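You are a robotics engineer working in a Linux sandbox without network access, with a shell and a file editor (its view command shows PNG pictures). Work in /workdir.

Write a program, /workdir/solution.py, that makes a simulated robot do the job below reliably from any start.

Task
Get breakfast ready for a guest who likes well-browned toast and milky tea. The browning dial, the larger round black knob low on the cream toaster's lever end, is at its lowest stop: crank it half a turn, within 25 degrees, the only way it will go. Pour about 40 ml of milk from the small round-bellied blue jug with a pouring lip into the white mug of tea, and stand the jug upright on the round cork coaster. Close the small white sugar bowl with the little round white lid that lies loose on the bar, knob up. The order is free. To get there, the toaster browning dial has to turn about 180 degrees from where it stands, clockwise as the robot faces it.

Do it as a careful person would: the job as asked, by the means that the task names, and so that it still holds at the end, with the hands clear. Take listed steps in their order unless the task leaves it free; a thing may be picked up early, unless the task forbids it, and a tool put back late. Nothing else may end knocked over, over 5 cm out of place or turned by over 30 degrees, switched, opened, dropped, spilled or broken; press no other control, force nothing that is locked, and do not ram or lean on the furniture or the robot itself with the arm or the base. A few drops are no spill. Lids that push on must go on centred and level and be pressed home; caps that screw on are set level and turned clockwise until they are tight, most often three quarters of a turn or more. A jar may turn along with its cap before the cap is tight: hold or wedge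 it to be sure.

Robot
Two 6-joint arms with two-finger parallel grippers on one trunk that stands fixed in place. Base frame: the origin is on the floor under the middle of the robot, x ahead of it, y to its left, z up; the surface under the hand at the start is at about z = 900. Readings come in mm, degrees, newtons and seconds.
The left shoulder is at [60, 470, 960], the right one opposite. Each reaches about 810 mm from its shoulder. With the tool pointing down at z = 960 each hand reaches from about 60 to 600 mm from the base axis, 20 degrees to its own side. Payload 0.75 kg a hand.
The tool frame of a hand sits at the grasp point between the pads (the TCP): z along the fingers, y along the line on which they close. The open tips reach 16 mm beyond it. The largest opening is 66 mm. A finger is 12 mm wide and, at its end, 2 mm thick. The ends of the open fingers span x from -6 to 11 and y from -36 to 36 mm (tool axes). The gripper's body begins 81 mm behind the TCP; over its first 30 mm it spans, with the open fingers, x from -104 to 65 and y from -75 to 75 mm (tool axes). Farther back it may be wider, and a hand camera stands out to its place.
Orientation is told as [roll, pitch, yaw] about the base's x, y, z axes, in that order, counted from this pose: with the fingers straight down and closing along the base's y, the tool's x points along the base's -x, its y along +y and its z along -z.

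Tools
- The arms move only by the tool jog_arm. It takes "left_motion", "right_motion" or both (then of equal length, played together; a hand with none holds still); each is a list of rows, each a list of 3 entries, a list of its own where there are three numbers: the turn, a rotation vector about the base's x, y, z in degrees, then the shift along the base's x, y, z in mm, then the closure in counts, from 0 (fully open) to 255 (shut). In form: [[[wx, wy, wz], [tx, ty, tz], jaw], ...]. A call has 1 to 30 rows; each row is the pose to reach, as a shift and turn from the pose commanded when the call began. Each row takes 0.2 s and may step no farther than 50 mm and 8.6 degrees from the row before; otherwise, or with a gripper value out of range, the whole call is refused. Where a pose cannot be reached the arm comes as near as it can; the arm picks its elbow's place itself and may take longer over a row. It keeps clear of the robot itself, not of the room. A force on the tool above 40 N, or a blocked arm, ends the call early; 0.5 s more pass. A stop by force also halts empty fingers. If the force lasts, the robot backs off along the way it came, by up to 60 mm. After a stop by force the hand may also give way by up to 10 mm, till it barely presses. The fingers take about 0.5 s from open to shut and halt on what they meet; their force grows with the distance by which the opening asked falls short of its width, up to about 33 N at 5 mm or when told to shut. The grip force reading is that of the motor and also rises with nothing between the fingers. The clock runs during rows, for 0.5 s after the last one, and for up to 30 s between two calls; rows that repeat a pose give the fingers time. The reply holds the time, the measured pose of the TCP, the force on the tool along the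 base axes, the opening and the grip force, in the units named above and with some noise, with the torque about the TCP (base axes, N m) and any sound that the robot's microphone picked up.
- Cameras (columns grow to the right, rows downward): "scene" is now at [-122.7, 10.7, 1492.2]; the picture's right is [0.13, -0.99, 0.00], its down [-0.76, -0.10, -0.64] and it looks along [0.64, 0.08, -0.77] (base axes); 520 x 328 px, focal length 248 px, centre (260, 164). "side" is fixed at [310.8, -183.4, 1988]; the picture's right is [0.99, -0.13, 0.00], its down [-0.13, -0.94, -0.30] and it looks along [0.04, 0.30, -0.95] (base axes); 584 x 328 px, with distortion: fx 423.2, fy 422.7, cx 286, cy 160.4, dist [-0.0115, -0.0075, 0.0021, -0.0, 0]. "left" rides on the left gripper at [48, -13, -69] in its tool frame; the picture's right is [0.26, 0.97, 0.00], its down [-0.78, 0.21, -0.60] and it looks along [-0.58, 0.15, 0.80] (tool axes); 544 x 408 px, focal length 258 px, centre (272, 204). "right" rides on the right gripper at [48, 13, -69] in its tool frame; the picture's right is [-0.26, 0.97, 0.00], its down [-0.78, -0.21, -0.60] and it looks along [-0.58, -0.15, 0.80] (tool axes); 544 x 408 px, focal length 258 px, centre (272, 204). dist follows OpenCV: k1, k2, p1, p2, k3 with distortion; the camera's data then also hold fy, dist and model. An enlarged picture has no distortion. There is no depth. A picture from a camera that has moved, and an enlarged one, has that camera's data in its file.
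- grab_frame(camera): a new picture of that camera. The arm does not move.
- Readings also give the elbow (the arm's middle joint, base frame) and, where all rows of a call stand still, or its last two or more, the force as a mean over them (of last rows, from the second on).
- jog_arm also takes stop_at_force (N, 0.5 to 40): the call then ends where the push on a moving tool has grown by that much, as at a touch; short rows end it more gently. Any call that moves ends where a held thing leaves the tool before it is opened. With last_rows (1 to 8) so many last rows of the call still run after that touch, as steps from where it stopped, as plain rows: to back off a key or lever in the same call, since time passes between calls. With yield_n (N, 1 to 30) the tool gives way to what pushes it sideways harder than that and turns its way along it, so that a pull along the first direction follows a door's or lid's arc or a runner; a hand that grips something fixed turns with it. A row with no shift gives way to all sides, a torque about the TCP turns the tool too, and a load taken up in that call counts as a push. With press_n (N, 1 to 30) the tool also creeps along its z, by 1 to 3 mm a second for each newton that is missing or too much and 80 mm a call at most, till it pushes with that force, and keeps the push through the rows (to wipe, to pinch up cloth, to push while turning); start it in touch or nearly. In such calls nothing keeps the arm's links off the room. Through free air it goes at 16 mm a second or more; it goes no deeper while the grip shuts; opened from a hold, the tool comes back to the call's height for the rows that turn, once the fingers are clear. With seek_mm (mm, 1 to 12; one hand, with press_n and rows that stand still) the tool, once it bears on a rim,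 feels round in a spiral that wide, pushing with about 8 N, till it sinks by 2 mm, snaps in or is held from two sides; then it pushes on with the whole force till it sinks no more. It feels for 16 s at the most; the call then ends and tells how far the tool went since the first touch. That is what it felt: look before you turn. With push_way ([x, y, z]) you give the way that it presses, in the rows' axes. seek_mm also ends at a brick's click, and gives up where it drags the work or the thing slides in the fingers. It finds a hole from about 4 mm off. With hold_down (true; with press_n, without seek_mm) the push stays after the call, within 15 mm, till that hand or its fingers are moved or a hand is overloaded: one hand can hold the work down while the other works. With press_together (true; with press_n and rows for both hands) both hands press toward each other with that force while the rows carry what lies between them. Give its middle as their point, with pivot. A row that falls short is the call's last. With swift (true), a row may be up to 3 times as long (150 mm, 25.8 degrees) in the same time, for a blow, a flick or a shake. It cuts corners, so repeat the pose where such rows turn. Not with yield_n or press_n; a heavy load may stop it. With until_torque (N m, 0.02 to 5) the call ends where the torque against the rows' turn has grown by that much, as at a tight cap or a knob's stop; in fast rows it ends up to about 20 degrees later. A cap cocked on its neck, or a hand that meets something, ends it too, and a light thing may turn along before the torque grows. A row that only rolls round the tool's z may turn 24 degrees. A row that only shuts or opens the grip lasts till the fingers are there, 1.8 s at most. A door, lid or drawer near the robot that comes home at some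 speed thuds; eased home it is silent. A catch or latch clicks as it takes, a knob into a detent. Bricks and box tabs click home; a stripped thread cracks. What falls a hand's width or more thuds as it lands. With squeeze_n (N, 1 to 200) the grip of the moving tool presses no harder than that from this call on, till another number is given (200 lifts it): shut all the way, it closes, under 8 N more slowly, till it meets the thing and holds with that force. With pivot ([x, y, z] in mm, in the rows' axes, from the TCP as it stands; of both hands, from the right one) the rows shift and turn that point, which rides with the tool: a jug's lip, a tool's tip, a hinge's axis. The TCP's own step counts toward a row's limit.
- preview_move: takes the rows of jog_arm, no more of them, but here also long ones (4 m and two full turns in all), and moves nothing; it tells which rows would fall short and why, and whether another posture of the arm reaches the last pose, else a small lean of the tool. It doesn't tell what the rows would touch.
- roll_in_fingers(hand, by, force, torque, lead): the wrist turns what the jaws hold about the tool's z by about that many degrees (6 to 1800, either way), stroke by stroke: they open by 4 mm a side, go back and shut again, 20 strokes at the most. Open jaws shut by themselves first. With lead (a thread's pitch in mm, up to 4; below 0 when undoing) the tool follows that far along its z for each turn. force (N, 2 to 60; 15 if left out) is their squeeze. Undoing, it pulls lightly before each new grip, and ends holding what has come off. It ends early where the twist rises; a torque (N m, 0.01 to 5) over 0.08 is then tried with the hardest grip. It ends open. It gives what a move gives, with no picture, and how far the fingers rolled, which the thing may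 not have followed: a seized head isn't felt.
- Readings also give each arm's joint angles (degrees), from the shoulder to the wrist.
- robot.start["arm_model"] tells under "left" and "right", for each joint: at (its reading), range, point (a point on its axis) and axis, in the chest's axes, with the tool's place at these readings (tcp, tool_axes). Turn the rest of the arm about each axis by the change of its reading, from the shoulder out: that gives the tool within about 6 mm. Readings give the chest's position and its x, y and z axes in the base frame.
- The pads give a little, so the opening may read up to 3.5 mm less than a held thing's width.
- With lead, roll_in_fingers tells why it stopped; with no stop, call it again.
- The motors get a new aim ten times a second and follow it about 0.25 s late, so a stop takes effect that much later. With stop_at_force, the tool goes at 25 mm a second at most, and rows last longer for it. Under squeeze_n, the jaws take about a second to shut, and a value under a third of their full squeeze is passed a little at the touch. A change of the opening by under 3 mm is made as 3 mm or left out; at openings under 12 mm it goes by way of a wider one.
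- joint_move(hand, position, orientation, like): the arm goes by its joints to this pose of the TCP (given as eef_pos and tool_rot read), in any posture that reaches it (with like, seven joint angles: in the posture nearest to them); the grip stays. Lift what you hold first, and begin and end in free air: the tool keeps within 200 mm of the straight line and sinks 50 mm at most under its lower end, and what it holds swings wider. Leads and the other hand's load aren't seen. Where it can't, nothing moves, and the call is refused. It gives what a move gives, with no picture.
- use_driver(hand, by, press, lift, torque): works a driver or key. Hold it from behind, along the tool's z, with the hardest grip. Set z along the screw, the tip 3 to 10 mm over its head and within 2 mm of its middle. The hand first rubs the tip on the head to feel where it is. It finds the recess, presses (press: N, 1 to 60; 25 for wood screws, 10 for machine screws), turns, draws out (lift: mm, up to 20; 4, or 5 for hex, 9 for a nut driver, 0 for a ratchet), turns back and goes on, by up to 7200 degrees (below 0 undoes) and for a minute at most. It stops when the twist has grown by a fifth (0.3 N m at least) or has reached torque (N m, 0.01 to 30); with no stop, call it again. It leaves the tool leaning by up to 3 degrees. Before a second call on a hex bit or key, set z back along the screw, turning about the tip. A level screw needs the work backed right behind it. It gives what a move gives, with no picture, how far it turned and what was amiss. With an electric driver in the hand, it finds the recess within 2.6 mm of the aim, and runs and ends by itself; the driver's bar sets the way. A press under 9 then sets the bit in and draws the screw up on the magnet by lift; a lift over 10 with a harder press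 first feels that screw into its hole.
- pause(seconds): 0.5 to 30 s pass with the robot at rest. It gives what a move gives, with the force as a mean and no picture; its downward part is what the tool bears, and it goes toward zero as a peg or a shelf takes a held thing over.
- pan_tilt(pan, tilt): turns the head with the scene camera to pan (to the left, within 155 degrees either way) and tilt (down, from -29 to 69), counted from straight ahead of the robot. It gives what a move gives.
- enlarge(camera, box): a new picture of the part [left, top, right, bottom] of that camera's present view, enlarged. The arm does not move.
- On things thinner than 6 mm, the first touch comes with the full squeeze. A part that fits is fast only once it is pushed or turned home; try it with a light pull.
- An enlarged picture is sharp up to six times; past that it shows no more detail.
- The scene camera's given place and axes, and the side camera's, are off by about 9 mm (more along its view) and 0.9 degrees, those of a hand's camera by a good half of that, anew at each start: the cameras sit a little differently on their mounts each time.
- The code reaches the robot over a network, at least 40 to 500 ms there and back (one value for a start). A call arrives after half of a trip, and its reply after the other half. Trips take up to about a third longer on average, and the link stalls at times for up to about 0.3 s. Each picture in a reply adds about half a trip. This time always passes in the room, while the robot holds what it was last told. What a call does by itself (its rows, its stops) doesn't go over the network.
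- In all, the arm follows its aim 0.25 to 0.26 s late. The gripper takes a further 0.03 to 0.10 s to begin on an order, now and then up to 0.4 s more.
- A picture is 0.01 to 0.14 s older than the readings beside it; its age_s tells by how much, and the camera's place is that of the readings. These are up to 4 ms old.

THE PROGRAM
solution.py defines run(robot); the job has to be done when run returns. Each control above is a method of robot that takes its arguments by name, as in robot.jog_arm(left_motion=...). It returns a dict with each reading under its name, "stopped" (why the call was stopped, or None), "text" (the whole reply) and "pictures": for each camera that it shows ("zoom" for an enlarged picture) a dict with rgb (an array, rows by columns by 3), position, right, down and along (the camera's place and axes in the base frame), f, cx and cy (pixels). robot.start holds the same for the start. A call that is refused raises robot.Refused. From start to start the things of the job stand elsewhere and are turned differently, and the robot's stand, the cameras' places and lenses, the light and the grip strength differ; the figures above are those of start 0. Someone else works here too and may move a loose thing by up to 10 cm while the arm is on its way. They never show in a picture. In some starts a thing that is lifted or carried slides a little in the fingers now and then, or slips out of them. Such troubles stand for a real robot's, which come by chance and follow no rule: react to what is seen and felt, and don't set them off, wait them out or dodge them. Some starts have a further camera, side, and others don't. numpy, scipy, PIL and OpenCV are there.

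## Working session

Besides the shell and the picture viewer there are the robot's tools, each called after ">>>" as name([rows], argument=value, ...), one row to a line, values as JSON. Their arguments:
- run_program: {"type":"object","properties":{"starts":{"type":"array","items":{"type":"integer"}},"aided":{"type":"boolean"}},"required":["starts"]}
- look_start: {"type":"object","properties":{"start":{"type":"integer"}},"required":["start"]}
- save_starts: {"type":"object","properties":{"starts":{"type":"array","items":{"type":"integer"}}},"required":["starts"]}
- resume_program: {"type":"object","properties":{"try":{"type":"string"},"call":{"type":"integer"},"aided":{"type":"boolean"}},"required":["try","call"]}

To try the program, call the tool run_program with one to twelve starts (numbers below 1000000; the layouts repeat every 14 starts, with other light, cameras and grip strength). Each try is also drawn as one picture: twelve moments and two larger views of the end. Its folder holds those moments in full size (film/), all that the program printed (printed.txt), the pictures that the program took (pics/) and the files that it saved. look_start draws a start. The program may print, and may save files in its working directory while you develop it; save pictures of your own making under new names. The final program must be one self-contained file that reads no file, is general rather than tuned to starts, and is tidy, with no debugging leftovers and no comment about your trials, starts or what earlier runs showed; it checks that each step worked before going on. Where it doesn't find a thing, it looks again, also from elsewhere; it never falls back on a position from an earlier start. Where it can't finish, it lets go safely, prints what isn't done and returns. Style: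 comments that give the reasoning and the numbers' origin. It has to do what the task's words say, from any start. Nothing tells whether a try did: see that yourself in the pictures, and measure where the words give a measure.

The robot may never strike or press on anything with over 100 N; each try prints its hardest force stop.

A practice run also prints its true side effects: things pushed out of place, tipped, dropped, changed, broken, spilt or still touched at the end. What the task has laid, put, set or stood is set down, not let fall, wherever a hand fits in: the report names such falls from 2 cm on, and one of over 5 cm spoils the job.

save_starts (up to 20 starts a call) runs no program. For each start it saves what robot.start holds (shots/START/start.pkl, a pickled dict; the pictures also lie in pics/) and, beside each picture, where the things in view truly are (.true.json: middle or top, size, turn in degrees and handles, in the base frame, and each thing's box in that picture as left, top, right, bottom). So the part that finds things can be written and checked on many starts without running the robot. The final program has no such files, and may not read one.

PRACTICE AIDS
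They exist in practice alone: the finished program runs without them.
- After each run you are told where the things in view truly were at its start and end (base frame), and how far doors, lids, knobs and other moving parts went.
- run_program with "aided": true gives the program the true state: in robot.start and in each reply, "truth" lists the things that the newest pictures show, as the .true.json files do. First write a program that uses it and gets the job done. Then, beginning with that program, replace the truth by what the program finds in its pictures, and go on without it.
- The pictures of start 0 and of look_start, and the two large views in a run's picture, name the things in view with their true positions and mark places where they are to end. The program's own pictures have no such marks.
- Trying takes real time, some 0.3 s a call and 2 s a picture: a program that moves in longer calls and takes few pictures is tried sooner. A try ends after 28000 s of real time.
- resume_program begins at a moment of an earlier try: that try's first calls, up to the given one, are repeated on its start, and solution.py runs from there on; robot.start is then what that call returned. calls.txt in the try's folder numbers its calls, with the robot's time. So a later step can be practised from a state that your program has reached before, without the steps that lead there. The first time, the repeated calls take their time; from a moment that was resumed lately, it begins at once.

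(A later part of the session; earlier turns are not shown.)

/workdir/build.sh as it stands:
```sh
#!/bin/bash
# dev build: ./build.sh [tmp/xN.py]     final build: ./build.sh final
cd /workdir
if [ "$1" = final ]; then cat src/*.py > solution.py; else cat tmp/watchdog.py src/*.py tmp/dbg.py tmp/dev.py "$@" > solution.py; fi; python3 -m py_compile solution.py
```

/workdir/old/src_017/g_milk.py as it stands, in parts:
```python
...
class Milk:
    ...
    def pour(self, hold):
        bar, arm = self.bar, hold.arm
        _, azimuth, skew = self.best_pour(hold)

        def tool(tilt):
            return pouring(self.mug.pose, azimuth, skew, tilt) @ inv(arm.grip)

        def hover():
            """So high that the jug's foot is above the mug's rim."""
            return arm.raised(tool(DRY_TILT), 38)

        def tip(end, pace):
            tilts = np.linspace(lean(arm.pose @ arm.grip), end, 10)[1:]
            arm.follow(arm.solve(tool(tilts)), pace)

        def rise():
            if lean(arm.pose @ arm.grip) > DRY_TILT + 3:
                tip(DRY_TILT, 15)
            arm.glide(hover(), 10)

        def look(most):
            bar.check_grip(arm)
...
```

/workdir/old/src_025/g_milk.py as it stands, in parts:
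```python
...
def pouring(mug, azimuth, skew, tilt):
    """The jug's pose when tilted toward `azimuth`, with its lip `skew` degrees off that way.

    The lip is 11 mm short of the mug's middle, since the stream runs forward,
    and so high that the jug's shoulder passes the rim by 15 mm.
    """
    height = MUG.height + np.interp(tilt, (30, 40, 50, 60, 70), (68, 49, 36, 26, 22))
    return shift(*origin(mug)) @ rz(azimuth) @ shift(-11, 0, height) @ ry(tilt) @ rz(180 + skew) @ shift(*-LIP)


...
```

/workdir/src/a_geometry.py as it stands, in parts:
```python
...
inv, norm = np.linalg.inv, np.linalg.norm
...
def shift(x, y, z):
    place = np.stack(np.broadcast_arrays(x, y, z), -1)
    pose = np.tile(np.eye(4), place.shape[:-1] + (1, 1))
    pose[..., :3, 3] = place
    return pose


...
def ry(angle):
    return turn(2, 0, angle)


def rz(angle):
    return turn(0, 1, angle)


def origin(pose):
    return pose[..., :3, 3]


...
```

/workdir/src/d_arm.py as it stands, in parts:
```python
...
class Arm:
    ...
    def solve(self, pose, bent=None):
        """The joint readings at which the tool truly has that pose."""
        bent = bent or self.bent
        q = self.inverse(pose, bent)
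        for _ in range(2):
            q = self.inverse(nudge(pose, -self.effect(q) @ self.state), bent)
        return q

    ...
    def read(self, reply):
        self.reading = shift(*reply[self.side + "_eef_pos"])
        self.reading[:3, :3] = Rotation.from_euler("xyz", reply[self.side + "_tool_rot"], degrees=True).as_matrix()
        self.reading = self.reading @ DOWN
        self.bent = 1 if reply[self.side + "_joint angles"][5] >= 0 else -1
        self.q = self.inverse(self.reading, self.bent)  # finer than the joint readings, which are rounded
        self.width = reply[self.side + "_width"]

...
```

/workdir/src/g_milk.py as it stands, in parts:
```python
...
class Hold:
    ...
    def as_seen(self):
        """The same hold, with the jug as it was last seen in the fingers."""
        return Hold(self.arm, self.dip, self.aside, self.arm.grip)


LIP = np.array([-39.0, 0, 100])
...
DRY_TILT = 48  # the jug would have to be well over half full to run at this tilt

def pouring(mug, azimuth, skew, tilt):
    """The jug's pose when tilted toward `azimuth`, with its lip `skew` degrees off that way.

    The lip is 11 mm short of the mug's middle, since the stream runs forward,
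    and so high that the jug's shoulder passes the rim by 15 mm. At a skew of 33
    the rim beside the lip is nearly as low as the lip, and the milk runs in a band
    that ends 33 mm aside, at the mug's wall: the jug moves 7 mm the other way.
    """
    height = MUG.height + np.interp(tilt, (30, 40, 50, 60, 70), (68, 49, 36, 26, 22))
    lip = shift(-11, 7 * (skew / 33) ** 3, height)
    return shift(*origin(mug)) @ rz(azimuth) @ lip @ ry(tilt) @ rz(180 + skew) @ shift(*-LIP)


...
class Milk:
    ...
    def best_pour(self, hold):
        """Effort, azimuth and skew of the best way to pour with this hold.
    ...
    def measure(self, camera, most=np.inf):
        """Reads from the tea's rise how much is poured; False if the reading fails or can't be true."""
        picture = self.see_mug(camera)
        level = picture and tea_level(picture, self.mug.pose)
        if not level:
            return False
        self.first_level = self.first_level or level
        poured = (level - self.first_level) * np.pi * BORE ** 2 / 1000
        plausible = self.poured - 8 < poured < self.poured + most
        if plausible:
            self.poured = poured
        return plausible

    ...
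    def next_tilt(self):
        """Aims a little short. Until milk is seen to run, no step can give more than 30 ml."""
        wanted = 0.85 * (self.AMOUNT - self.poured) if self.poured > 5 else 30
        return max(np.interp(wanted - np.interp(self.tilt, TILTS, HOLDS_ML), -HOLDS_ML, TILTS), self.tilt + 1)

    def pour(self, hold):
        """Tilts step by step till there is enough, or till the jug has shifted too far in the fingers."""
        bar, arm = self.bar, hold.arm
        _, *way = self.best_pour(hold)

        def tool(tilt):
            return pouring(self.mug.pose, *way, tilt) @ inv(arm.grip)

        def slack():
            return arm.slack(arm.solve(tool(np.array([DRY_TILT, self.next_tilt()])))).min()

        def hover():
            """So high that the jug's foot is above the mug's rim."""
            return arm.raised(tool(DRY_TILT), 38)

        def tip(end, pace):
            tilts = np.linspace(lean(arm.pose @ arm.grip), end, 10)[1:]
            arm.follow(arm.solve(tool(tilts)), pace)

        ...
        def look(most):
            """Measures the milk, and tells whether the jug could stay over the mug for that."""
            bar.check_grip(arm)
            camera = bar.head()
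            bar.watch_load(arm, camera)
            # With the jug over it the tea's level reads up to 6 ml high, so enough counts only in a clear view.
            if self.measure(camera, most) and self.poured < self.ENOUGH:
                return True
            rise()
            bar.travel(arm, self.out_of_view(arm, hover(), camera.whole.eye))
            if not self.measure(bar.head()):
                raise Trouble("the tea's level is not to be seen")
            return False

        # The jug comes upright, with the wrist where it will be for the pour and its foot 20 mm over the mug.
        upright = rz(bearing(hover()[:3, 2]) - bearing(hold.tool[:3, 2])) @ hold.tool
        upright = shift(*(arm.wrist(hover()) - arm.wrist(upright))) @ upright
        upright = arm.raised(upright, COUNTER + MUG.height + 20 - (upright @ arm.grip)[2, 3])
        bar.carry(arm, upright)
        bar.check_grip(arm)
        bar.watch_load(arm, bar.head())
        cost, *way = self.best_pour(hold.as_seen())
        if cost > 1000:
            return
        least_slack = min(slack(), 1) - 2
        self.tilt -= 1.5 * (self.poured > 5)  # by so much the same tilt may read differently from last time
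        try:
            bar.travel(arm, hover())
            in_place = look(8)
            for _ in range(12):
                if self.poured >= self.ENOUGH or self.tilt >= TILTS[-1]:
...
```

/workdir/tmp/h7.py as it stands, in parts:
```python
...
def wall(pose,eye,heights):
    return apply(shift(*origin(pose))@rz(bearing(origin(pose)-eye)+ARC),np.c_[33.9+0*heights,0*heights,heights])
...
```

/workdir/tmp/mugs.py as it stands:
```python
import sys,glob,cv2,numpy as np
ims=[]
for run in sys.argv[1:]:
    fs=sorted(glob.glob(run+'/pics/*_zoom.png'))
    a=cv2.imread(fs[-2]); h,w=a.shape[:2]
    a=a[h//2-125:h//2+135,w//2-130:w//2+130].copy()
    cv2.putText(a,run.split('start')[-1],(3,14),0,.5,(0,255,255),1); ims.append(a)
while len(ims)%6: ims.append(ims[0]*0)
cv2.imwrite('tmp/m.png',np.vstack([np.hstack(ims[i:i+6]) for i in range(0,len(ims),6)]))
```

>>> run_program(starts=[222,232,225,221,211,206,200,39])

```text
start 222: the program ran to its end; ended at 909 s after 559 calls; force stops 4, the hardest at 40 N; side effects: none; picture: runs/027_start222/film.png
truly, at the start (base frame, mm): sugar bowl lid middle [499.0, -306.0, 918.0], turned 171.0 degrees; sugar bowl middle [356.0, -158.0, 932.0], turned 49.0 degrees; toaster browning dial middle [532.0, 250.0, 938.0], turned to 0.0 degrees (shut 0.0, open 250.0); milk jug middle [479.0, 183.0, 950.0], turned -83.0 degrees; mug middle [555.0, -19.0, 947.0], turned 169.0 degrees; coaster middle [309.0, 135.0, 903.0], turned -46.0 degrees; slice of bread middle [389.0, -530.0, 913.0]; side plate middle [390.0, -530.0, 910.0], turned -90.0 degrees; tealight middle [560.0, -610.0, 908.0], turned -90.0 degrees; teaspoon middle [615.0, -340.0, 907.0], turned -82.0 degrees; toaster cancel button middle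 [535.0, 310.0, 938.0], slid to -0.0 (shut 0.0, open 2.0); toaster lever middle [641.0, 280.0, 1026.0], slid to -0.0 (shut 0.0, open 76.0)
truly, at the end (base frame, mm): sugar bowl lid middle [357.0, -157.0, 976.0], turned -165.0 degrees; sugar bowl middle [356.0, -158.0, 932.0], turned 49.0 degrees; toaster browning dial middle [532.0, 250.0, 938.0], turned to 176.8 degrees (shut 0.0, open 250.0); milk jug middle [290.0, 123.0, 956.0], turned -148.0 degrees; mug middle [556.0, -19.0, 947.0], turned 169.0 degrees; coaster middle [309.0, 135.0, 903.0], turned -46.0 degrees; slice of bread middle [389.0, -530.0, 913.0]; side plate middle [390.0, -530.0, 910.0], turned -90.0 degrees; tealight middle [560.0, -610.0, 908.0], turned -90.0 degrees; toaster cancel button middle [535.0, 310.0, 938.0], slid to -0.0 (shut 0.0, open 2.0)
truly, parts that move: toaster browning dial turns from 0 (shut) to 250 (open) degrees: 0 at the start, 0 to 176.8 on the way, 176.8 at the end; toaster cancel button slides from 0 (shut) to 2 (open) mm: -0 at the start, -0 to -0 on the way, -0 at the end; toaster lever slides from 0 (shut) to 76 (open) mm: -0 at the start, -0 to -0 on the way, -0 at the end; top bar drawer slides from 0 (shut) to 390 (open) mm: 0 at the start, 0 to 0 on the way, 0 at the end; dial turns from 0 (shut) to 355 (open) degrees: 0 at the start, 0 to 0 on the way, 0 at the end; middle bar drawer slides from 0 (shut) to 390 (open) mm: 0 at the start, 0 to 0 on the way, 0 at the end; kettle switch turns from 0 (shut) to 14 (open) degrees: 0 at the start, 0 to 0 on the way, 0 at the end; kettle lid turns from 0 (shut) to 82 (open) degrees: -0 at the start, -0 to -0 on the way, -0 at the end
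19 take jug left [480.6 190.3] dip 45 aside -47
34 Trouble with the dial: the left arm was stopped: stopped in row 7 (left hand): the held thing left the tool.
47 take jug left [463.8 229.5] dip 45 aside -47
154 take jug right [363.2 -43.9] dip 45 aside 47
170 pour [  7.9 290.   33. ]
253 poured 14.4 tilt 63.8
277 take jug right [362.2 -41.2] dip 45 aside 47
291 pour [  7.6 290.   33. ]
350 poured 33.4 tilt 67.7
375 take jug right [361.4  -2.8] dip 45 aside 47
389 pour [  7.5 290.   33. ]
458 poured 42.4 tilt 69.8
484 take lid right [ 522.3 -326.7] dip 70 aside -160
501 Trouble with the lid: the right arm was stopped: stopped in row 7 (right hand): the held thing left the tool.
514 take lid right [ 493.2 -281.5] dip 70 aside -157
559 Done: dial turned 179 degrees, 43 ml poured, jug and lid in place.
559 robot t 900 real 1337 cpu 76

start 232: the program ran to its end; ended at 425 s after 276 calls; force stops 0; side effects: none; picture: runs/027_start232/film.png
truly, at the start (base frame, mm): sugar bowl lid middle [397.0, -357.0, 918.0], turned 122.0 degrees; sugar bowl middle [455.0, -224.0, 932.0], turned -132.0 degrees; toaster browning dial middle [532.0, 250.0, 938.0], turned to 0.0 degrees (shut 0.0, open 250.0); milk jug middle [365.0, -60.0, 950.0], turned -107.0 degrees; mug middle [557.0, -43.0, 947.0], turned 161.0 degrees; coaster middle [344.0, 121.0, 903.0], turned 122.0 degrees; slice of bread middle [389.0, -530.0, 913.0]; side plate middle [390.0, -530.0, 910.0], turned -90.0 degrees; tealight middle [560.0, -610.0, 908.0], turned -90.0 degrees; toaster lever middle [641.0, 280.0, 1026.0], slid to -0.0 (shut 0.0, open 76.0); teaspoon middle [615.0, -340.0, 907.0], turned -82.0 degrees
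truly, at the end (base frame, mm): sugar bowl lid middle [456.0, -223.0, 976.0], turned 132.0 degrees; sugar bowl middle [455.0, -224.0, 932.0], turned -132.0 degrees; toaster browning dial middle [532.0, 249.0, 938.0], turned to 177.4 degrees (shut 0.0, open 250.0); milk jug middle [327.0, 118.0, 956.0], turned -166.0 degrees; mug middle [557.0, -43.0, 947.0], turned 161.0 degrees; coaster middle [346.0, 122.0, 903.0], turned 123.0 degrees; slice of bread middle [389.0, -530.0, 913.0]; side plate middle [390.0, -530.0, 910.0], turned -90.0 degrees; toaster cancel button middle [535.0, 309.0, 938.0], slid to -0.0 (shut 0.0, open 2.0); tealight middle [560.0, -610.0, 908.0], turned -90.0 degrees
truly, parts that move: toaster browning dial turns from 0 (shut) to 250 (open) degrees: 0 at the start, 0 to 177.4 on the way, 177.4 at the end; toaster lever slides from 0 (shut) to 76 (open) mm: -0 at the start, -0 to -0 on the way, -0 at the end; toaster cancel button slides from 0 (shut) to 2 (open) mm: -0 at the start, -0 to -0 on the way, -0 at the end; top bar drawer slides from 0 (shut) to 390 (open) mm: 0 at the start, 0 to 0 on the way, 0 at the end; dial turns from 0 (shut) to 355 (open) degrees: 0 at the start, 0 to 0 on the way, 0 at the end; middle bar drawer slides from 0 (shut) to 390 (open) mm: 0 at the start, 0 to 0 on the way, 0 at the end; kettle switch turns from 0 (shut) to 14 (open) degrees: 0 at the start, 0 to 0 on the way, 0 at the end; kettle lid turns from 0 (shut) to 82 (open) degrees: -0 at the start, -0 to -0 on the way, -0 at the end
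83 take jug right [376.6 -35. ] dip 45 aside 47
95 pour [  4.5 290.   33. ]
201 poured 37.9 tilt 69.2
229 take lid right [ 407.2 -346.9] dip 60 aside -160
276 Done: dial turned 181 degrees, 36 ml poured, jug and lid in place.
276 robot t 416 real 705 cpu 40

start 225: the program ran to its end; ended at 531 s after 510 calls; force stops 0; side effects: none; picture: runs/027_start225/film.png
truly, at the start (base frame, mm): sugar bowl lid middle [563.0, -334.0, 918.0], turned 166.0 degrees; sugar bowl middle [457.0, -187.0, 932.0], turned -51.0 degrees; toaster browning dial middle [632.0, 250.0, 938.0], turned to 0.0 degrees (shut 0.0, open 250.0); milk jug middle [460.0, 144.0, 950.0], turned -121.0 degrees; mug middle [604.0, -106.0, 947.0], turned -10.0 degrees; coaster middle [464.0, 358.0, 903.0], turned -145.0 degrees; slice of bread middle [489.0, -530.0, 913.0]; side plate middle [490.0, -530.0, 910.0], turned -90.0 degrees
truly, at the end (base frame, mm): sugar bowl lid middle [457.0, -187.0, 976.0], turned -174.0 degrees; sugar bowl middle [457.0, -187.0, 932.0], turned -51.0 degrees; toaster browning dial middle [628.0, 255.0, 938.0], turned to 177.6 degrees (shut 0.0, open 250.0); milk jug middle [493.0, 360.0, 956.0], turned 1.0 degrees; mug middle [604.0, -106.0, 947.0], turned -10.0 degrees; coaster middle [467.0, 358.0, 903.0], turned -145.0 degrees; slice of bread middle [489.0, -530.0, 913.0]; side plate middle [490.0, -530.0, 910.0], turned -90.0 degrees
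truly, parts that move: toaster browning dial turns from 0 (shut) to 250 (open) degrees: 0 at the start, 0 to 177.6 on the way, 177.6 at the end; toaster lever slides from 0 (shut) to 76 (open) mm: -0 at the start, -0 to -0 on the way, -0 at the end; top bar drawer slides from 0 (shut) to 390 (open) mm: 0 at the start, 0 to 0 on the way, 0 at the end; dial turns from 0 (shut) to 355 (open) degrees: 0 at the start, 0 to 0 on the way, 0 at the end; toaster cancel button slides from 0 (shut) to 2 (open) mm: -0 at the start, -0 to -0 on the way, -0 at the end; middle bar drawer slides from 0 (shut) to 390 (open) mm: 0 at the start, 0 to 0 on the way, 0 at the end; kettle switch turns from 0 (shut) to 14 (open) degrees: 0 at the start, 0 to 0 on the way, 0 at the end; kettle lid turns from 0 (shut) to 82 (open) degrees: -0 at the start, -0 to -0 on the way, -0 at the end
149 take jug left [451.5 136.5] dip 45 aside -140
204 take jug right [453.5 -28.8] dip 45 aside -47
221 pour [  2.6 140.  -20. ]
266 Trouble with the milk: the tea's level is not to be seen.
298 take jug right [455.9 -31.7] dip 45 aside -47
311 pour [  2.4 140.  -20. ]
343 Trouble with the milk: the tea's level is not to be seen.
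366 take jug left [455.1 -32.3] dip 35 aside -140
409 take jug left [452.5 312.5] dip 45 aside 140
454 take lid right [ 544.4 -342.3] dip 70 aside -170
510 Done: dial turned 181 degrees, 35 ml poured, jug and lid in place.
510 robot t 530 real 760 cpu 66

start 221: the program ran to its end; ended at 482 s after 340 calls; force stops 0; side effects: none; picture: runs/027_start221/film.png
truly, at the start (base frame, mm): sugar bowl lid middle [460.0, -377.0, 918.0], turned -180.0 degrees; sugar bowl middle [349.0, -187.0, 932.0], turned -171.0 degrees; toaster browning dial middle [582.0, 200.0, 938.0], turned to 0.0 degrees (shut 0.0, open 250.0); milk jug middle [447.0, 49.0, 950.0], turned -60.0 degrees; mug middle [617.0, -101.0, 947.0], turned -129.0 degrees; coaster middle [437.0, 248.0, 903.0], turned 74.0 degrees; slice of bread middle [439.0, -580.0, 913.0]; side plate middle [440.0, -580.0, 910.0], turned -90.0 degrees; toaster cancel button middle [585.0, 260.0, 938.0], slid to -0.0 (shut 0.0, open 2.0); tealight middle [610.0, -660.0, 908.0], turned -90.0 degrees; teaspoon middle [665.0, -390.0, 907.0], turned -82.0 degrees
truly, at the end (base frame, mm): sugar bowl lid middle [350.0, -186.0, 976.0], turned -144.0 degrees; sugar bowl middle [349.0, -187.0, 932.0], turned -171.0 degrees; toaster browning dial middle [582.0, 199.0, 938.0], turned to 179.4 degrees (shut 0.0, open 250.0); milk jug middle [460.0, 249.0, 956.0], turned -1.0 degrees; mug middle [617.0, -101.0, 947.0], turned -129.0 degrees; coaster middle [438.0, 248.0, 903.0], turned 74.0 degrees; slice of bread middle [439.0, -580.0, 913.0]; side plate middle [440.0, -580.0, 910.0], turned -90.0 degrees
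truly, parts that move: toaster browning dial turns from 0 (shut) to 250 (open) degrees: 0 at the start, 0 to 179.4 on the way, 179.4 at the end; toaster cancel button slides from 0 (shut) to 2 (open) mm: -0 at the start, -0 to -0 on the way, -0 at the end; toaster lever slides from 0 (shut) to 76 (open) mm: -0 at the start, -0 to -0 on the way, -0 at the end; top bar drawer slides from 0 (shut) to 390 (open) mm: 0 at the start, 0 to 0 on the way, 0 at the end; dial turns from 0 (shut) to 355 (open) degrees: 0 at the start, 0 to 0 on the way, 0 at the end; middle bar drawer slides from 0 (shut) to 390 (open) mm: 0 at the start, 0 to 0 on the way, 0 at the end; kettle switch turns from 0 (shut) to 14 (open) degrees: 0 at the start, 0 to 0 on the way, 0 at the end; kettle lid turns from 0 (shut) to 82 (open) degrees: -0 at the start, -0 to -0 on the way, -0 at the end
83 take jug right [429.2  76.4] dip 45 aside -47
99 pour [  6.6 140.  -33. ]
176 poured 39.7 tilt 73.9
203 take jug left [359.  -39.8] dip 45 aside -140
244 take lid right [ 448.4 -364.9] dip 60 aside -160
250 Trouble with the lid: the lid is not where it was.
265 take lid right [ 522.4 -424.8] dip 60 aside -170
281 Trouble with the lid: the right arm was stopped: stopped in row 5 (right hand): the held thing left the tool.
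294 take lid right [ 515.4 -404.5] dip 60 aside -175
340 Done: dial turned 182 degrees, 40 ml poured, jug and lid in place.
340 robot t 474 real 689 cpu 49

start 211: the program ran to its end; ended at 531 s after 407 calls; force stops 0; side effects: none; picture: runs/027_start211/film.png
truly, at the start (base frame, mm): sugar bowl lid middle [563.0, -334.0, 918.0], turned 166.0 degrees; sugar bowl middle [457.0, -187.0, 932.0], turned -51.0 degrees; toaster browning dial middle [632.0, 250.0, 938.0], turned to 0.0 degrees (shut 0.0, open 250.0); milk jug middle [460.0, 144.0, 950.0], turned -121.0 degrees; mug middle [604.0, -106.0, 947.0], turned -10.0 degrees; coaster middle [464.0, 358.0, 903.0], turned -145.0 degrees; slice of bread middle [489.0, -530.0, 913.0]; side plate middle [490.0, -530.0, 910.0], turned -90.0 degrees
truly, at the end (base frame, mm): sugar bowl lid middle [459.0, -186.0, 976.0], turned -172.0 degrees; sugar bowl middle [458.0, -186.0, 932.0], turned -51.0 degrees; toaster browning dial middle [628.0, 256.0, 938.0], turned to 177.6 degrees (shut 0.0, open 250.0); milk jug middle [472.0, 374.0, 956.0], turned 74.0 degrees; mug middle [604.0, -106.0, 947.0], turned -10.0 degrees; coaster middle [464.0, 356.0, 903.0], turned -145.0 degrees; slice of bread middle [489.0, -530.0, 913.0]; side plate middle [490.0, -530.0, 910.0], turned -90.0 degrees
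truly, parts that move: toaster browning dial turns from 0 (shut) to 250 (open) degrees: 0 at the start, 0 to 177.6 on the way, 177.6 at the end; toaster lever slides from 0 (shut) to 76 (open) mm: -0 at the start, -0 to -0 on the way, -0 at the end; top bar drawer slides from 0 (shut) to 390 (open) mm: 0 at the start, 0 to 0 on the way, 0 at the end; dial turns from 0 (shut) to 355 (open) degrees: 0 at the start, 0 to 0 on the way, 0 at the end; toaster cancel button slides from 0 (shut) to 2 (open) mm: -0 at the start, -0 to -0 on the way, -0 at the end; middle bar drawer slides from 0 (shut) to 390 (open) mm: 0 at the start, 0 to 0 on the way, 0 at the end; kettle switch turns from 0 (shut) to 14 (open) degrees: 0 at the start, 0 to 0 on the way, 0 at the end; kettle lid turns from 0 (shut) to 82 (open) degrees: -0 at the start, -0 to -0 on the way, -0 at the end
131 take jug left [440.6 153.2] dip 45 aside -25
171 take jug right [445.5 -40.5] dip 45 aside 47
186 pour [  2.4 300.   20. ]
285 poured 38.8 tilt 66.0
310 take jug left [436.1   1.9] dip 45 aside 0
355 take lid right [ 541.6 -323.3] dip 70 aside -170
407 Done: dial turned 181 degrees, 39 ml poured, jug and lid in place.
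407 robot t 524 real 809 cpu 47

start 206: the program ran to its end; ended at 327 s after 268 calls; force stops 1, the hardest at 40 N; side effects: none; picture: runs/027_start206/film.png
truly, at the start (base frame, mm): sugar bowl lid middle [493.0, -131.0, 918.0], turned -80.0 degrees; sugar bowl middle [315.0, -133.0, 932.0], turned -152.0 degrees; toaster browning dial middle [532.0, 250.0, 938.0], turned to 0.0 degrees (shut 0.0, open 250.0); milk jug middle [324.0, 67.0, 950.0], turned 46.0 degrees; mug middle [582.0, 32.0, 947.0], turned -154.0 degrees; coaster middle [283.0, 348.0, 903.0], turned 116.0 degrees; slice of bread middle [389.0, -530.0, 913.0]; side plate middle [390.0, -530.0, 910.0], turned -90.0 degrees; toaster cancel button middle [535.0, 310.0, 938.0], slid to -0.0 (shut 0.0, open 2.0); tealight middle [560.0, -610.0, 908.0], turned -90.0 degrees; toaster lever middle [641.0, 280.0, 1026.0], slid to -0.0 (shut 0.0, open 76.0); teaspoon middle [615.0, -340.0, 907.0], turned -82.0 degrees; toaster middle [672.0, 280.0, 995.0], turned -90.0 degrees
truly, at the end (base frame, mm): sugar bowl lid middle [316.0, -132.0, 976.0], turned -73.0 degrees; sugar bowl middle [315.0, -133.0, 932.0], turned -152.0 degrees; toaster browning dial middle [532.0, 249.0, 938.0], turned to 177.8 degrees (shut 0.0, open 250.0); milk jug middle [300.0, 348.0, 956.0], turned 0.0 degrees; mug middle [582.0, 32.0, 947.0], turned -154.0 degrees; coaster middle [283.0, 348.0, 903.0], turned 116.0 degrees; slice of bread middle [389.0, -530.0, 913.0]; side plate middle [390.0, -530.0, 910.0], turned -90.0 degrees; tealight middle [560.0, -610.0, 908.0], turned -90.0 degrees
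truly, parts that move: toaster browning dial turns from 0 (shut) to 250 (open) degrees: 0 at the start, 0 to 177.8 on the way, 177.8 at the end; toaster cancel button slides from 0 (shut) to 2 (open) mm: -0 at the start, -0 to -0 on the way, -0 at the end; toaster lever slides from 0 (shut) to 76 (open) mm: -0 at the start, -0 to -0 on the way, -0 at the end; top bar drawer slides from 0 (shut) to 390 (open) mm: 0 at the start, 0 to 0 on the way, 0 at the end; dial turns from 0 (shut) to 355 (open) degrees: 0 at the start, 0 to 0 on the way, 0 at the end; middle bar drawer slides from 0 (shut) to 390 (open) mm: 0 at the start, 0 to 0 on the way, 0 at the end; kettle switch turns from 0 (shut) to 14 (open) degrees: 0 at the start, 0 to 0 on the way, 0 at the end; kettle lid turns from 0 (shut) to 82 (open) degrees: -0 at the start, -0 to -0 on the way, -0 at the end
77 take jug left [318.1  68. ] dip 45 aside 47
94 pour [  6.7 210.   33. ]
174 poured 37.0 tilt 69.4
200 take lid right [ 498.3 -116. ] dip 70 aside -140
206 Trouble with the lid: the lid is not where it was.
221 take lid right [551.  -98.9] dip 60 aside -140
268 Done: dial turned 179 degrees, 37 ml poured, jug and lid in place.
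268 robot t 322 real 547 cpu 41

start 200: the program ran to its end; ended at 376 s after 302 calls; force stops 0; side effects: none; picture: runs/027_start200/film.png
truly, at the start (base frame, mm): sugar bowl lid middle [511.0, -360.0, 918.0], turned 115.0 degrees; sugar bowl middle [313.0, -361.0, 932.0], turned 25.0 degrees; toaster browning dial middle [532.0, 150.0, 938.0], turned to 0.0 degrees (shut 0.0, open 250.0); milk jug middle [428.0, -67.0, 950.0], turned -145.0 degrees; mug middle [677.0, -158.0, 947.0], turned -13.0 degrees; coaster middle [430.0, 264.0, 903.0], turned -59.0 degrees
truly, at the end (base frame, mm): sugar bowl lid middle [314.0, -361.0, 976.0], turned 125.0 degrees; sugar bowl middle [313.0, -361.0, 932.0], turned 25.0 degrees; toaster browning dial middle [531.0, 150.0, 938.0], turned to 181.1 degrees (shut 0.0, open 250.0); milk jug middle [443.0, 281.0, 956.0], turned 76.0 degrees; mug middle [677.0, -158.0, 947.0], turned -13.0 degrees; coaster middle [430.0, 264.0, 903.0], turned -59.0 degrees; slice of bread middle [389.0, -630.0, 913.0]; side plate middle [390.0, -630.0, 910.0], turned -90.0 degrees
truly, parts that move: toaster browning dial turns from 0 (shut) to 250 (open) degrees: 0 at the start, 0 to 181.1 on the way, 181.1 at the end; toaster cancel button slides from 0 (shut) to 2 (open) mm: -0 at the start, -0 to -0 on the way, -0 at the end; toaster lever slides from 0 (shut) to 76 (open) mm: -0 at the start, -0 to -0 on the way, -0 at the end; top bar drawer slides from 0 (shut) to 390 (open) mm: 0 at the start, 0 to 0 on the way, 0 at the end; dial turns from 0 (shut) to 355 (open) degrees: 0 at the start, 0 to 0 on the way, 0 at the end; middle bar drawer slides from 0 (shut) to 390 (open) mm: 0 at the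 start, 0 to 0 on the way, 0 at the end; kettle switch turns from 0 (shut) to 14 (open) degrees: 0 at the start, 0 to 0 on the way, 0 at the end; kettle lid turns from 0 (shut) to 82 (open) degrees: -0 at the start, -0 to -0 on the way, -0 at the end
81 take jug right [437.3 -57.5] dip 45 aside 47
94 pour [  5.7 280.   33. ]
193 poured 37.0 tilt 69.3
216 take jug left [358.5 -80.5] dip 45 aside 0
259 take lid right [ 508.  -360.5] dip 70 aside -170
302 Done: dial turned 182 degrees, 37 ml poured, jug and lid in place.
302 robot t 371 real 679 cpu 42

start 39: the program ran to its end; ended at 485 s after 316 calls; force stops 0; side effects: none; picture: runs/027_start39/film.png
truly, at the start (base frame, mm): sugar bowl lid middle [460.0, -377.0, 918.0], turned -180.0 degrees; sugar bowl middle [349.0, -187.0, 932.0], turned -171.0 degrees; toaster browning dial middle [582.0, 200.0, 938.0], turned to 0.0 degrees (shut 0.0, open 250.0); milk jug middle [447.0, 49.0, 950.0], turned -60.0 degrees; mug middle [617.0, -101.0, 947.0], turned -129.0 degrees; coaster middle [437.0, 248.0, 903.0], turned 74.0 degrees; slice of bread middle [439.0, -580.0, 913.0]; side plate middle [440.0, -580.0, 910.0], turned -90.0 degrees; toaster cancel button middle [585.0, 260.0, 938.0], slid to -0.0 (shut 0.0, open 2.0); tealight middle [610.0, -660.0, 908.0], turned -90.0 degrees; teaspoon middle [665.0, -390.0, 907.0], turned -82.0 degrees
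truly, at the end (base frame, mm): sugar bowl lid middle [349.0, -186.0, 976.0], turned -150.0 degrees; sugar bowl middle [349.0, -187.0, 932.0], turned -171.0 degrees; toaster browning dial middle [582.0, 199.0, 938.0], turned to 178.5 degrees (shut 0.0, open 250.0); milk jug middle [462.0, 248.0, 956.0], turned -1.0 degrees; mug middle [617.0, -101.0, 947.0], turned -129.0 degrees; coaster middle [437.0, 248.0, 903.0], turned 74.0 degrees; slice of bread middle [439.0, -580.0, 913.0]; side plate middle [440.0, -580.0, 910.0], turned -90.0 degrees
truly, parts that move: toaster browning dial turns from 0 (shut) to 250 (open) degrees: 0 at the start, 0 to 178.5 on the way, 178.5 at the end; toaster cancel button slides from 0 (shut) to 2 (open) mm: -0 at the start, -0 to -0 on the way, -0 at the end; toaster lever slides from 0 (shut) to 76 (open) mm: -0 at the start, -0 to -0 on the way, -0 at the end; top bar drawer slides from 0 (shut) to 390 (open) mm: 0 at the start, 0 to 0 on the way, 0 at the end; dial turns from 0 (shut) to 355 (open) degrees: 0 at the start, 0 to 0 on the way, 0 at the end; middle bar drawer slides from 0 (shut) to 390 (open) mm: 0 at the start, 0 to 0 on the way, 0 at the end; kettle switch turns from 0 (shut) to 14 (open) degrees: 0 at the start, 0 to 0 on the way, 0 at the end; kettle lid turns from 0 (shut) to 82 (open) degrees: -0 at the start, -0 to -0 on the way, -0 at the end
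94 take jug right [423.4  56.9] dip 45 aside -47
106 pour [  5.3 140.  -33. ]
202 poured 39.7 tilt 76.9
226 take jug left [400.7  -1.5] dip 45 aside -140
271 take lid right [ 436.7 -374.1] dip 60 aside -160
316 Done: dial turned 181 degrees, 40 ml poured, jug and lid in place.
316 robot t 475 real 624 cpu 42
```

```bash
cd /workdir
python3 tmp/mugs.py runs/027_* && cp tmp/m.png tmp/a.png && python3 - <<'E'
import cv2; a=cv2.imread('/workdir/tmp/a.png'); import numpy as np
b=np.hstack([a[:260],a[260:,:520]])[:200]; cv2.imwrite('/workdir/tmp/m.png',cv2.resize(b,None,fx=.75,fy=.75,interpolation=cv2.INTER_AREA))
E
grep -h -B3 STOPPED runs/027_start222/detail.txt runs/027_start206/detail.txt | grep -v "fit " | cut -c1-200 | head -30; echo; awk '$1>=246 && $1<=268 || $1>=326 && $1<=343' runs/027_start225/detail.txt | grep "measure\|tea\|confirm" | cut -c1-150
```

```text
33 grip vs plan [ 1.4 -0.5 -1.4  2.2  0.1  1.5]
34 STOPPED stopped in row 7 (left hand): the held thing left the tool; the commanded pose is now the measured one
--
226 settle [ 0.7 -0.9 -0.7] [-0.8 -0.5  0.2]
227 STOPPED stopped in row 6 (right hand): the force on the tool passed its limit at 40 N (the readings are from after the stop); the commanded pose is now the measured one
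229 STOPPED stopped in row 6 (right hand): the force on the tool passed its limit at 40 N (the readings are from after the stop); the commanded pose is now the measured one
--
238   tea None
238 measure False 68.25 ml 0.9 tilt 63.8
240 STOPPED stopped in row 4 (right hand): the force on the tool passed its limit at 40 N (the readings are from after the stop); the commanded pose is now the measured one
--
311 settle [ 0.   0.6 -1.5] [-0.4 -0.5  0.3]
312 STOPPED stopped in row 6 (right hand): the force on the tool passed its limit at 40 N (the readings are from after the stop); the commanded pose is now the measured one
--
499 grip vs plan [-0.6  0.1 -2.6  0.2 -0.5 -0.1]
501 STOPPED stopped in row 7 (right hand): the held thing left the tool; the commanded pose is now the measured one
--
128   tea None
128 measure False 68.25 ml 0.0 tilt 63.9
130 STOPPED stopped in row 4 (left hand): the force on the tool passed its limit at 40 N (the readings are from after the stop); the commanded pose is now the measured one

246   fit MUG head confirm q0.71 s0.93 z1.8 [ 15.9  -2.5 -14.   -1.1   0.3  -0.1]
246   tea 71.25
246 measure True 68.25 ml 10.8 tilt 59.3
252   fit MUG head confirm q0.75 s0.68 z1.7 [ 13.8  -2.2 -11.8  -1.1  -0.1  -0. ]
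252   tea 76.5
252 measure True 68.25 ml 29.8 tilt 63.9
258   fit MUG head confirm q0.77 s0.62 z1.7 [ 13.7  -2.1 -11.7  -1.2  -0.2  -0.1]
258   tea 78.5
258 measure True 68.25 ml 37.0 tilt 65.2
263   fit MUG head confirm q0.66 s1.00 z1.7 [ 15.2  -2.3 -13.1  -1.1  -0.2  -0.2]
263   tea 76.25
263 measure False 68.25 ml 37.0 tilt 65.2
266 >> Trouble with the milk: the tea's level is not to be seen.
329   fit MUG head confirm q0.78 s0.66 z1.7 [ 13.2  -2.1 -11.5  -1.1  -0.3   0. ]
329   tea 77.5
329 measure True 68.25 ml 33.4 tilt 65.2
335   fit MUG head confirm q0.78 s0.59 z1.5 [ 11.7  -1.8 -10.   -1.   -0.4   0. ]
335   tea 80.0
335 measure True 68.25 ml 42.4 tilt 66.5
340   fit MUG head confirm q0.65 s1.00 z1.9 [ 15.5  -2.6 -13.7  -1.2  -0.2   0.1]
340   tea 77.75
340 measure False 68.25 ml 42.4 tilt 66.5
343 >> Trouble with the milk: the tea's level is not to be seen.
```

View /workdir/tmp/m.png

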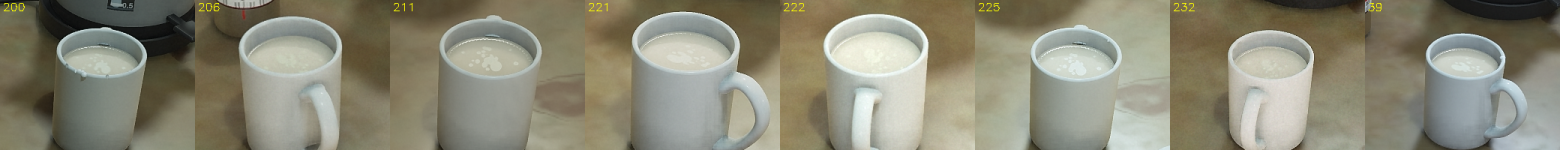

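```bash
cd /workdir && cp old/src_025/g_milk.py src/g_milk.py && diff -rq old/src_025 src; python3 - <<'E'
p='src/g_milk.py'; s=open(p).read()
def rep(a,b):
    global s
    assert s.count(a)==1,a
    s=s.replace(a,b)
rep("def pouring(mug, azimuth, skew, tilt):","def pouring(mug, azimuth, skew, tilt, sideways=0):")
rep('''    return shift(*origin(mug)) @ rz(azimuth) @ shift(-11, 0, height) @ ry(tilt) @ rz(180 + skew) @ shift(*-LIP)
''','''    return shift(*origin(mug)) @ rz(azimuth) @ shift(-11, sideways, height) @ ry(tilt) @ rz(180 + skew) @ shift(*-LIP)
''')
rep('''        _, *way = self.best_pour(hold)

        def tool(tilt):
            return pouring(self.mug.pose, *way, tilt) @ inv(arm.grip)

        def slack():
            return arm.slack(arm.solve(tool(np.array([DRY_TILT, self.next_tilt()])))).min()
''','''        _, azimuth, skew = self.best_pour(hold)

        def slack():
            jugs = pouring(self.mug.pose, azimuth, skew, np.array([DRY_TILT, self.next_tilt()]))
            return arm.slack(arm.solve(jugs @ inv(arm.grip))).min()

        def tool(tilt):
            # At a skew of 33 the milk also runs over the rim beside the lip, in a band that ends at the mug's wall.
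            # So the jug moves up to 7 mm the other way, but only while that leaves 15 mm of reach to spare.
            sideways = 7 * (skew / 33) ** 3 * np.clip((slack() - 6) / 3, 0, 1)
            return pouring(self.mug.pose, azimuth, skew, tilt, sideways) @ inv(arm.grip)
''')
rep("        cost, *way = self.best_pour(hold.as_seen())\n","        cost, azimuth, skew = self.best_pour(hold.as_seen())\n")
rep("plausible = self.poured - 8 < poured < self.poured + most","plausible = self.poured - 12 < poured < self.poured + most  # the last reading may have been 8 ml high")
rep("reads up to 6 ml high","reads up to 8 ml high")
open(p,'w').write(s)
E
grep -n "way" src/g_milk.py | sed -n 1,20p; awk 'length>120{print FILENAME":"FNR}' src/*.py; ./build.sh && echo built
```

```text
4:    """The tool's pose on the jug: the fingers dip by `dip` and point `aside` degrees off the lip's way.
24:        self.way = pointing(180 + aside, min(dip, 38))[:3, 2]  # just steep enough to pass over the handle
25:        # From the lip's side the hand is in the mug's way; after a long slide a finger is in the milk's.
41:def pouring(mug, azimuth, skew, tilt, sideways=0):
42:    """The jug's pose when tilted toward `azimuth`, with its lip `skew` degrees off that way.
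48:    return shift(*origin(mug)) @ rz(azimuth) @ shift(-11, sideways, height) @ ry(tilt) @ rz(180 + skew) @ shift(*-LIP)
63:    shown = np.logical_and.accumulate(shown[:, ::-1], 1)[:, ::-1]  # in view all the way down from the rim
84:    the way and taken anew, perhaps by the other hand. Choices are compared by
112:        moves = (np.eye(4), shift(*(-60 * hold.way)), shift(0, 0, self.bar.LIFT))
117:        """Effort, azimuth and skew of the best way to pour with this hold.
228:            # So the jug moves up to 7 mm the other way, but only while that leaves 15 mm of reach to spare.
229:            sideways = 7 * (skew / 33) ** 3 * np.clip((slack() - 6) / 3, 0, 1)
230:            return pouring(self.mug.pose, azimuth, skew, tilt, sideways) @ inv(arm.grip)
333:        bar.take(hold.arm, jug, lambda: jug.pose @ hold.tool, rotate(jug.pose, hold.way), self.WIDTHS)
built
```

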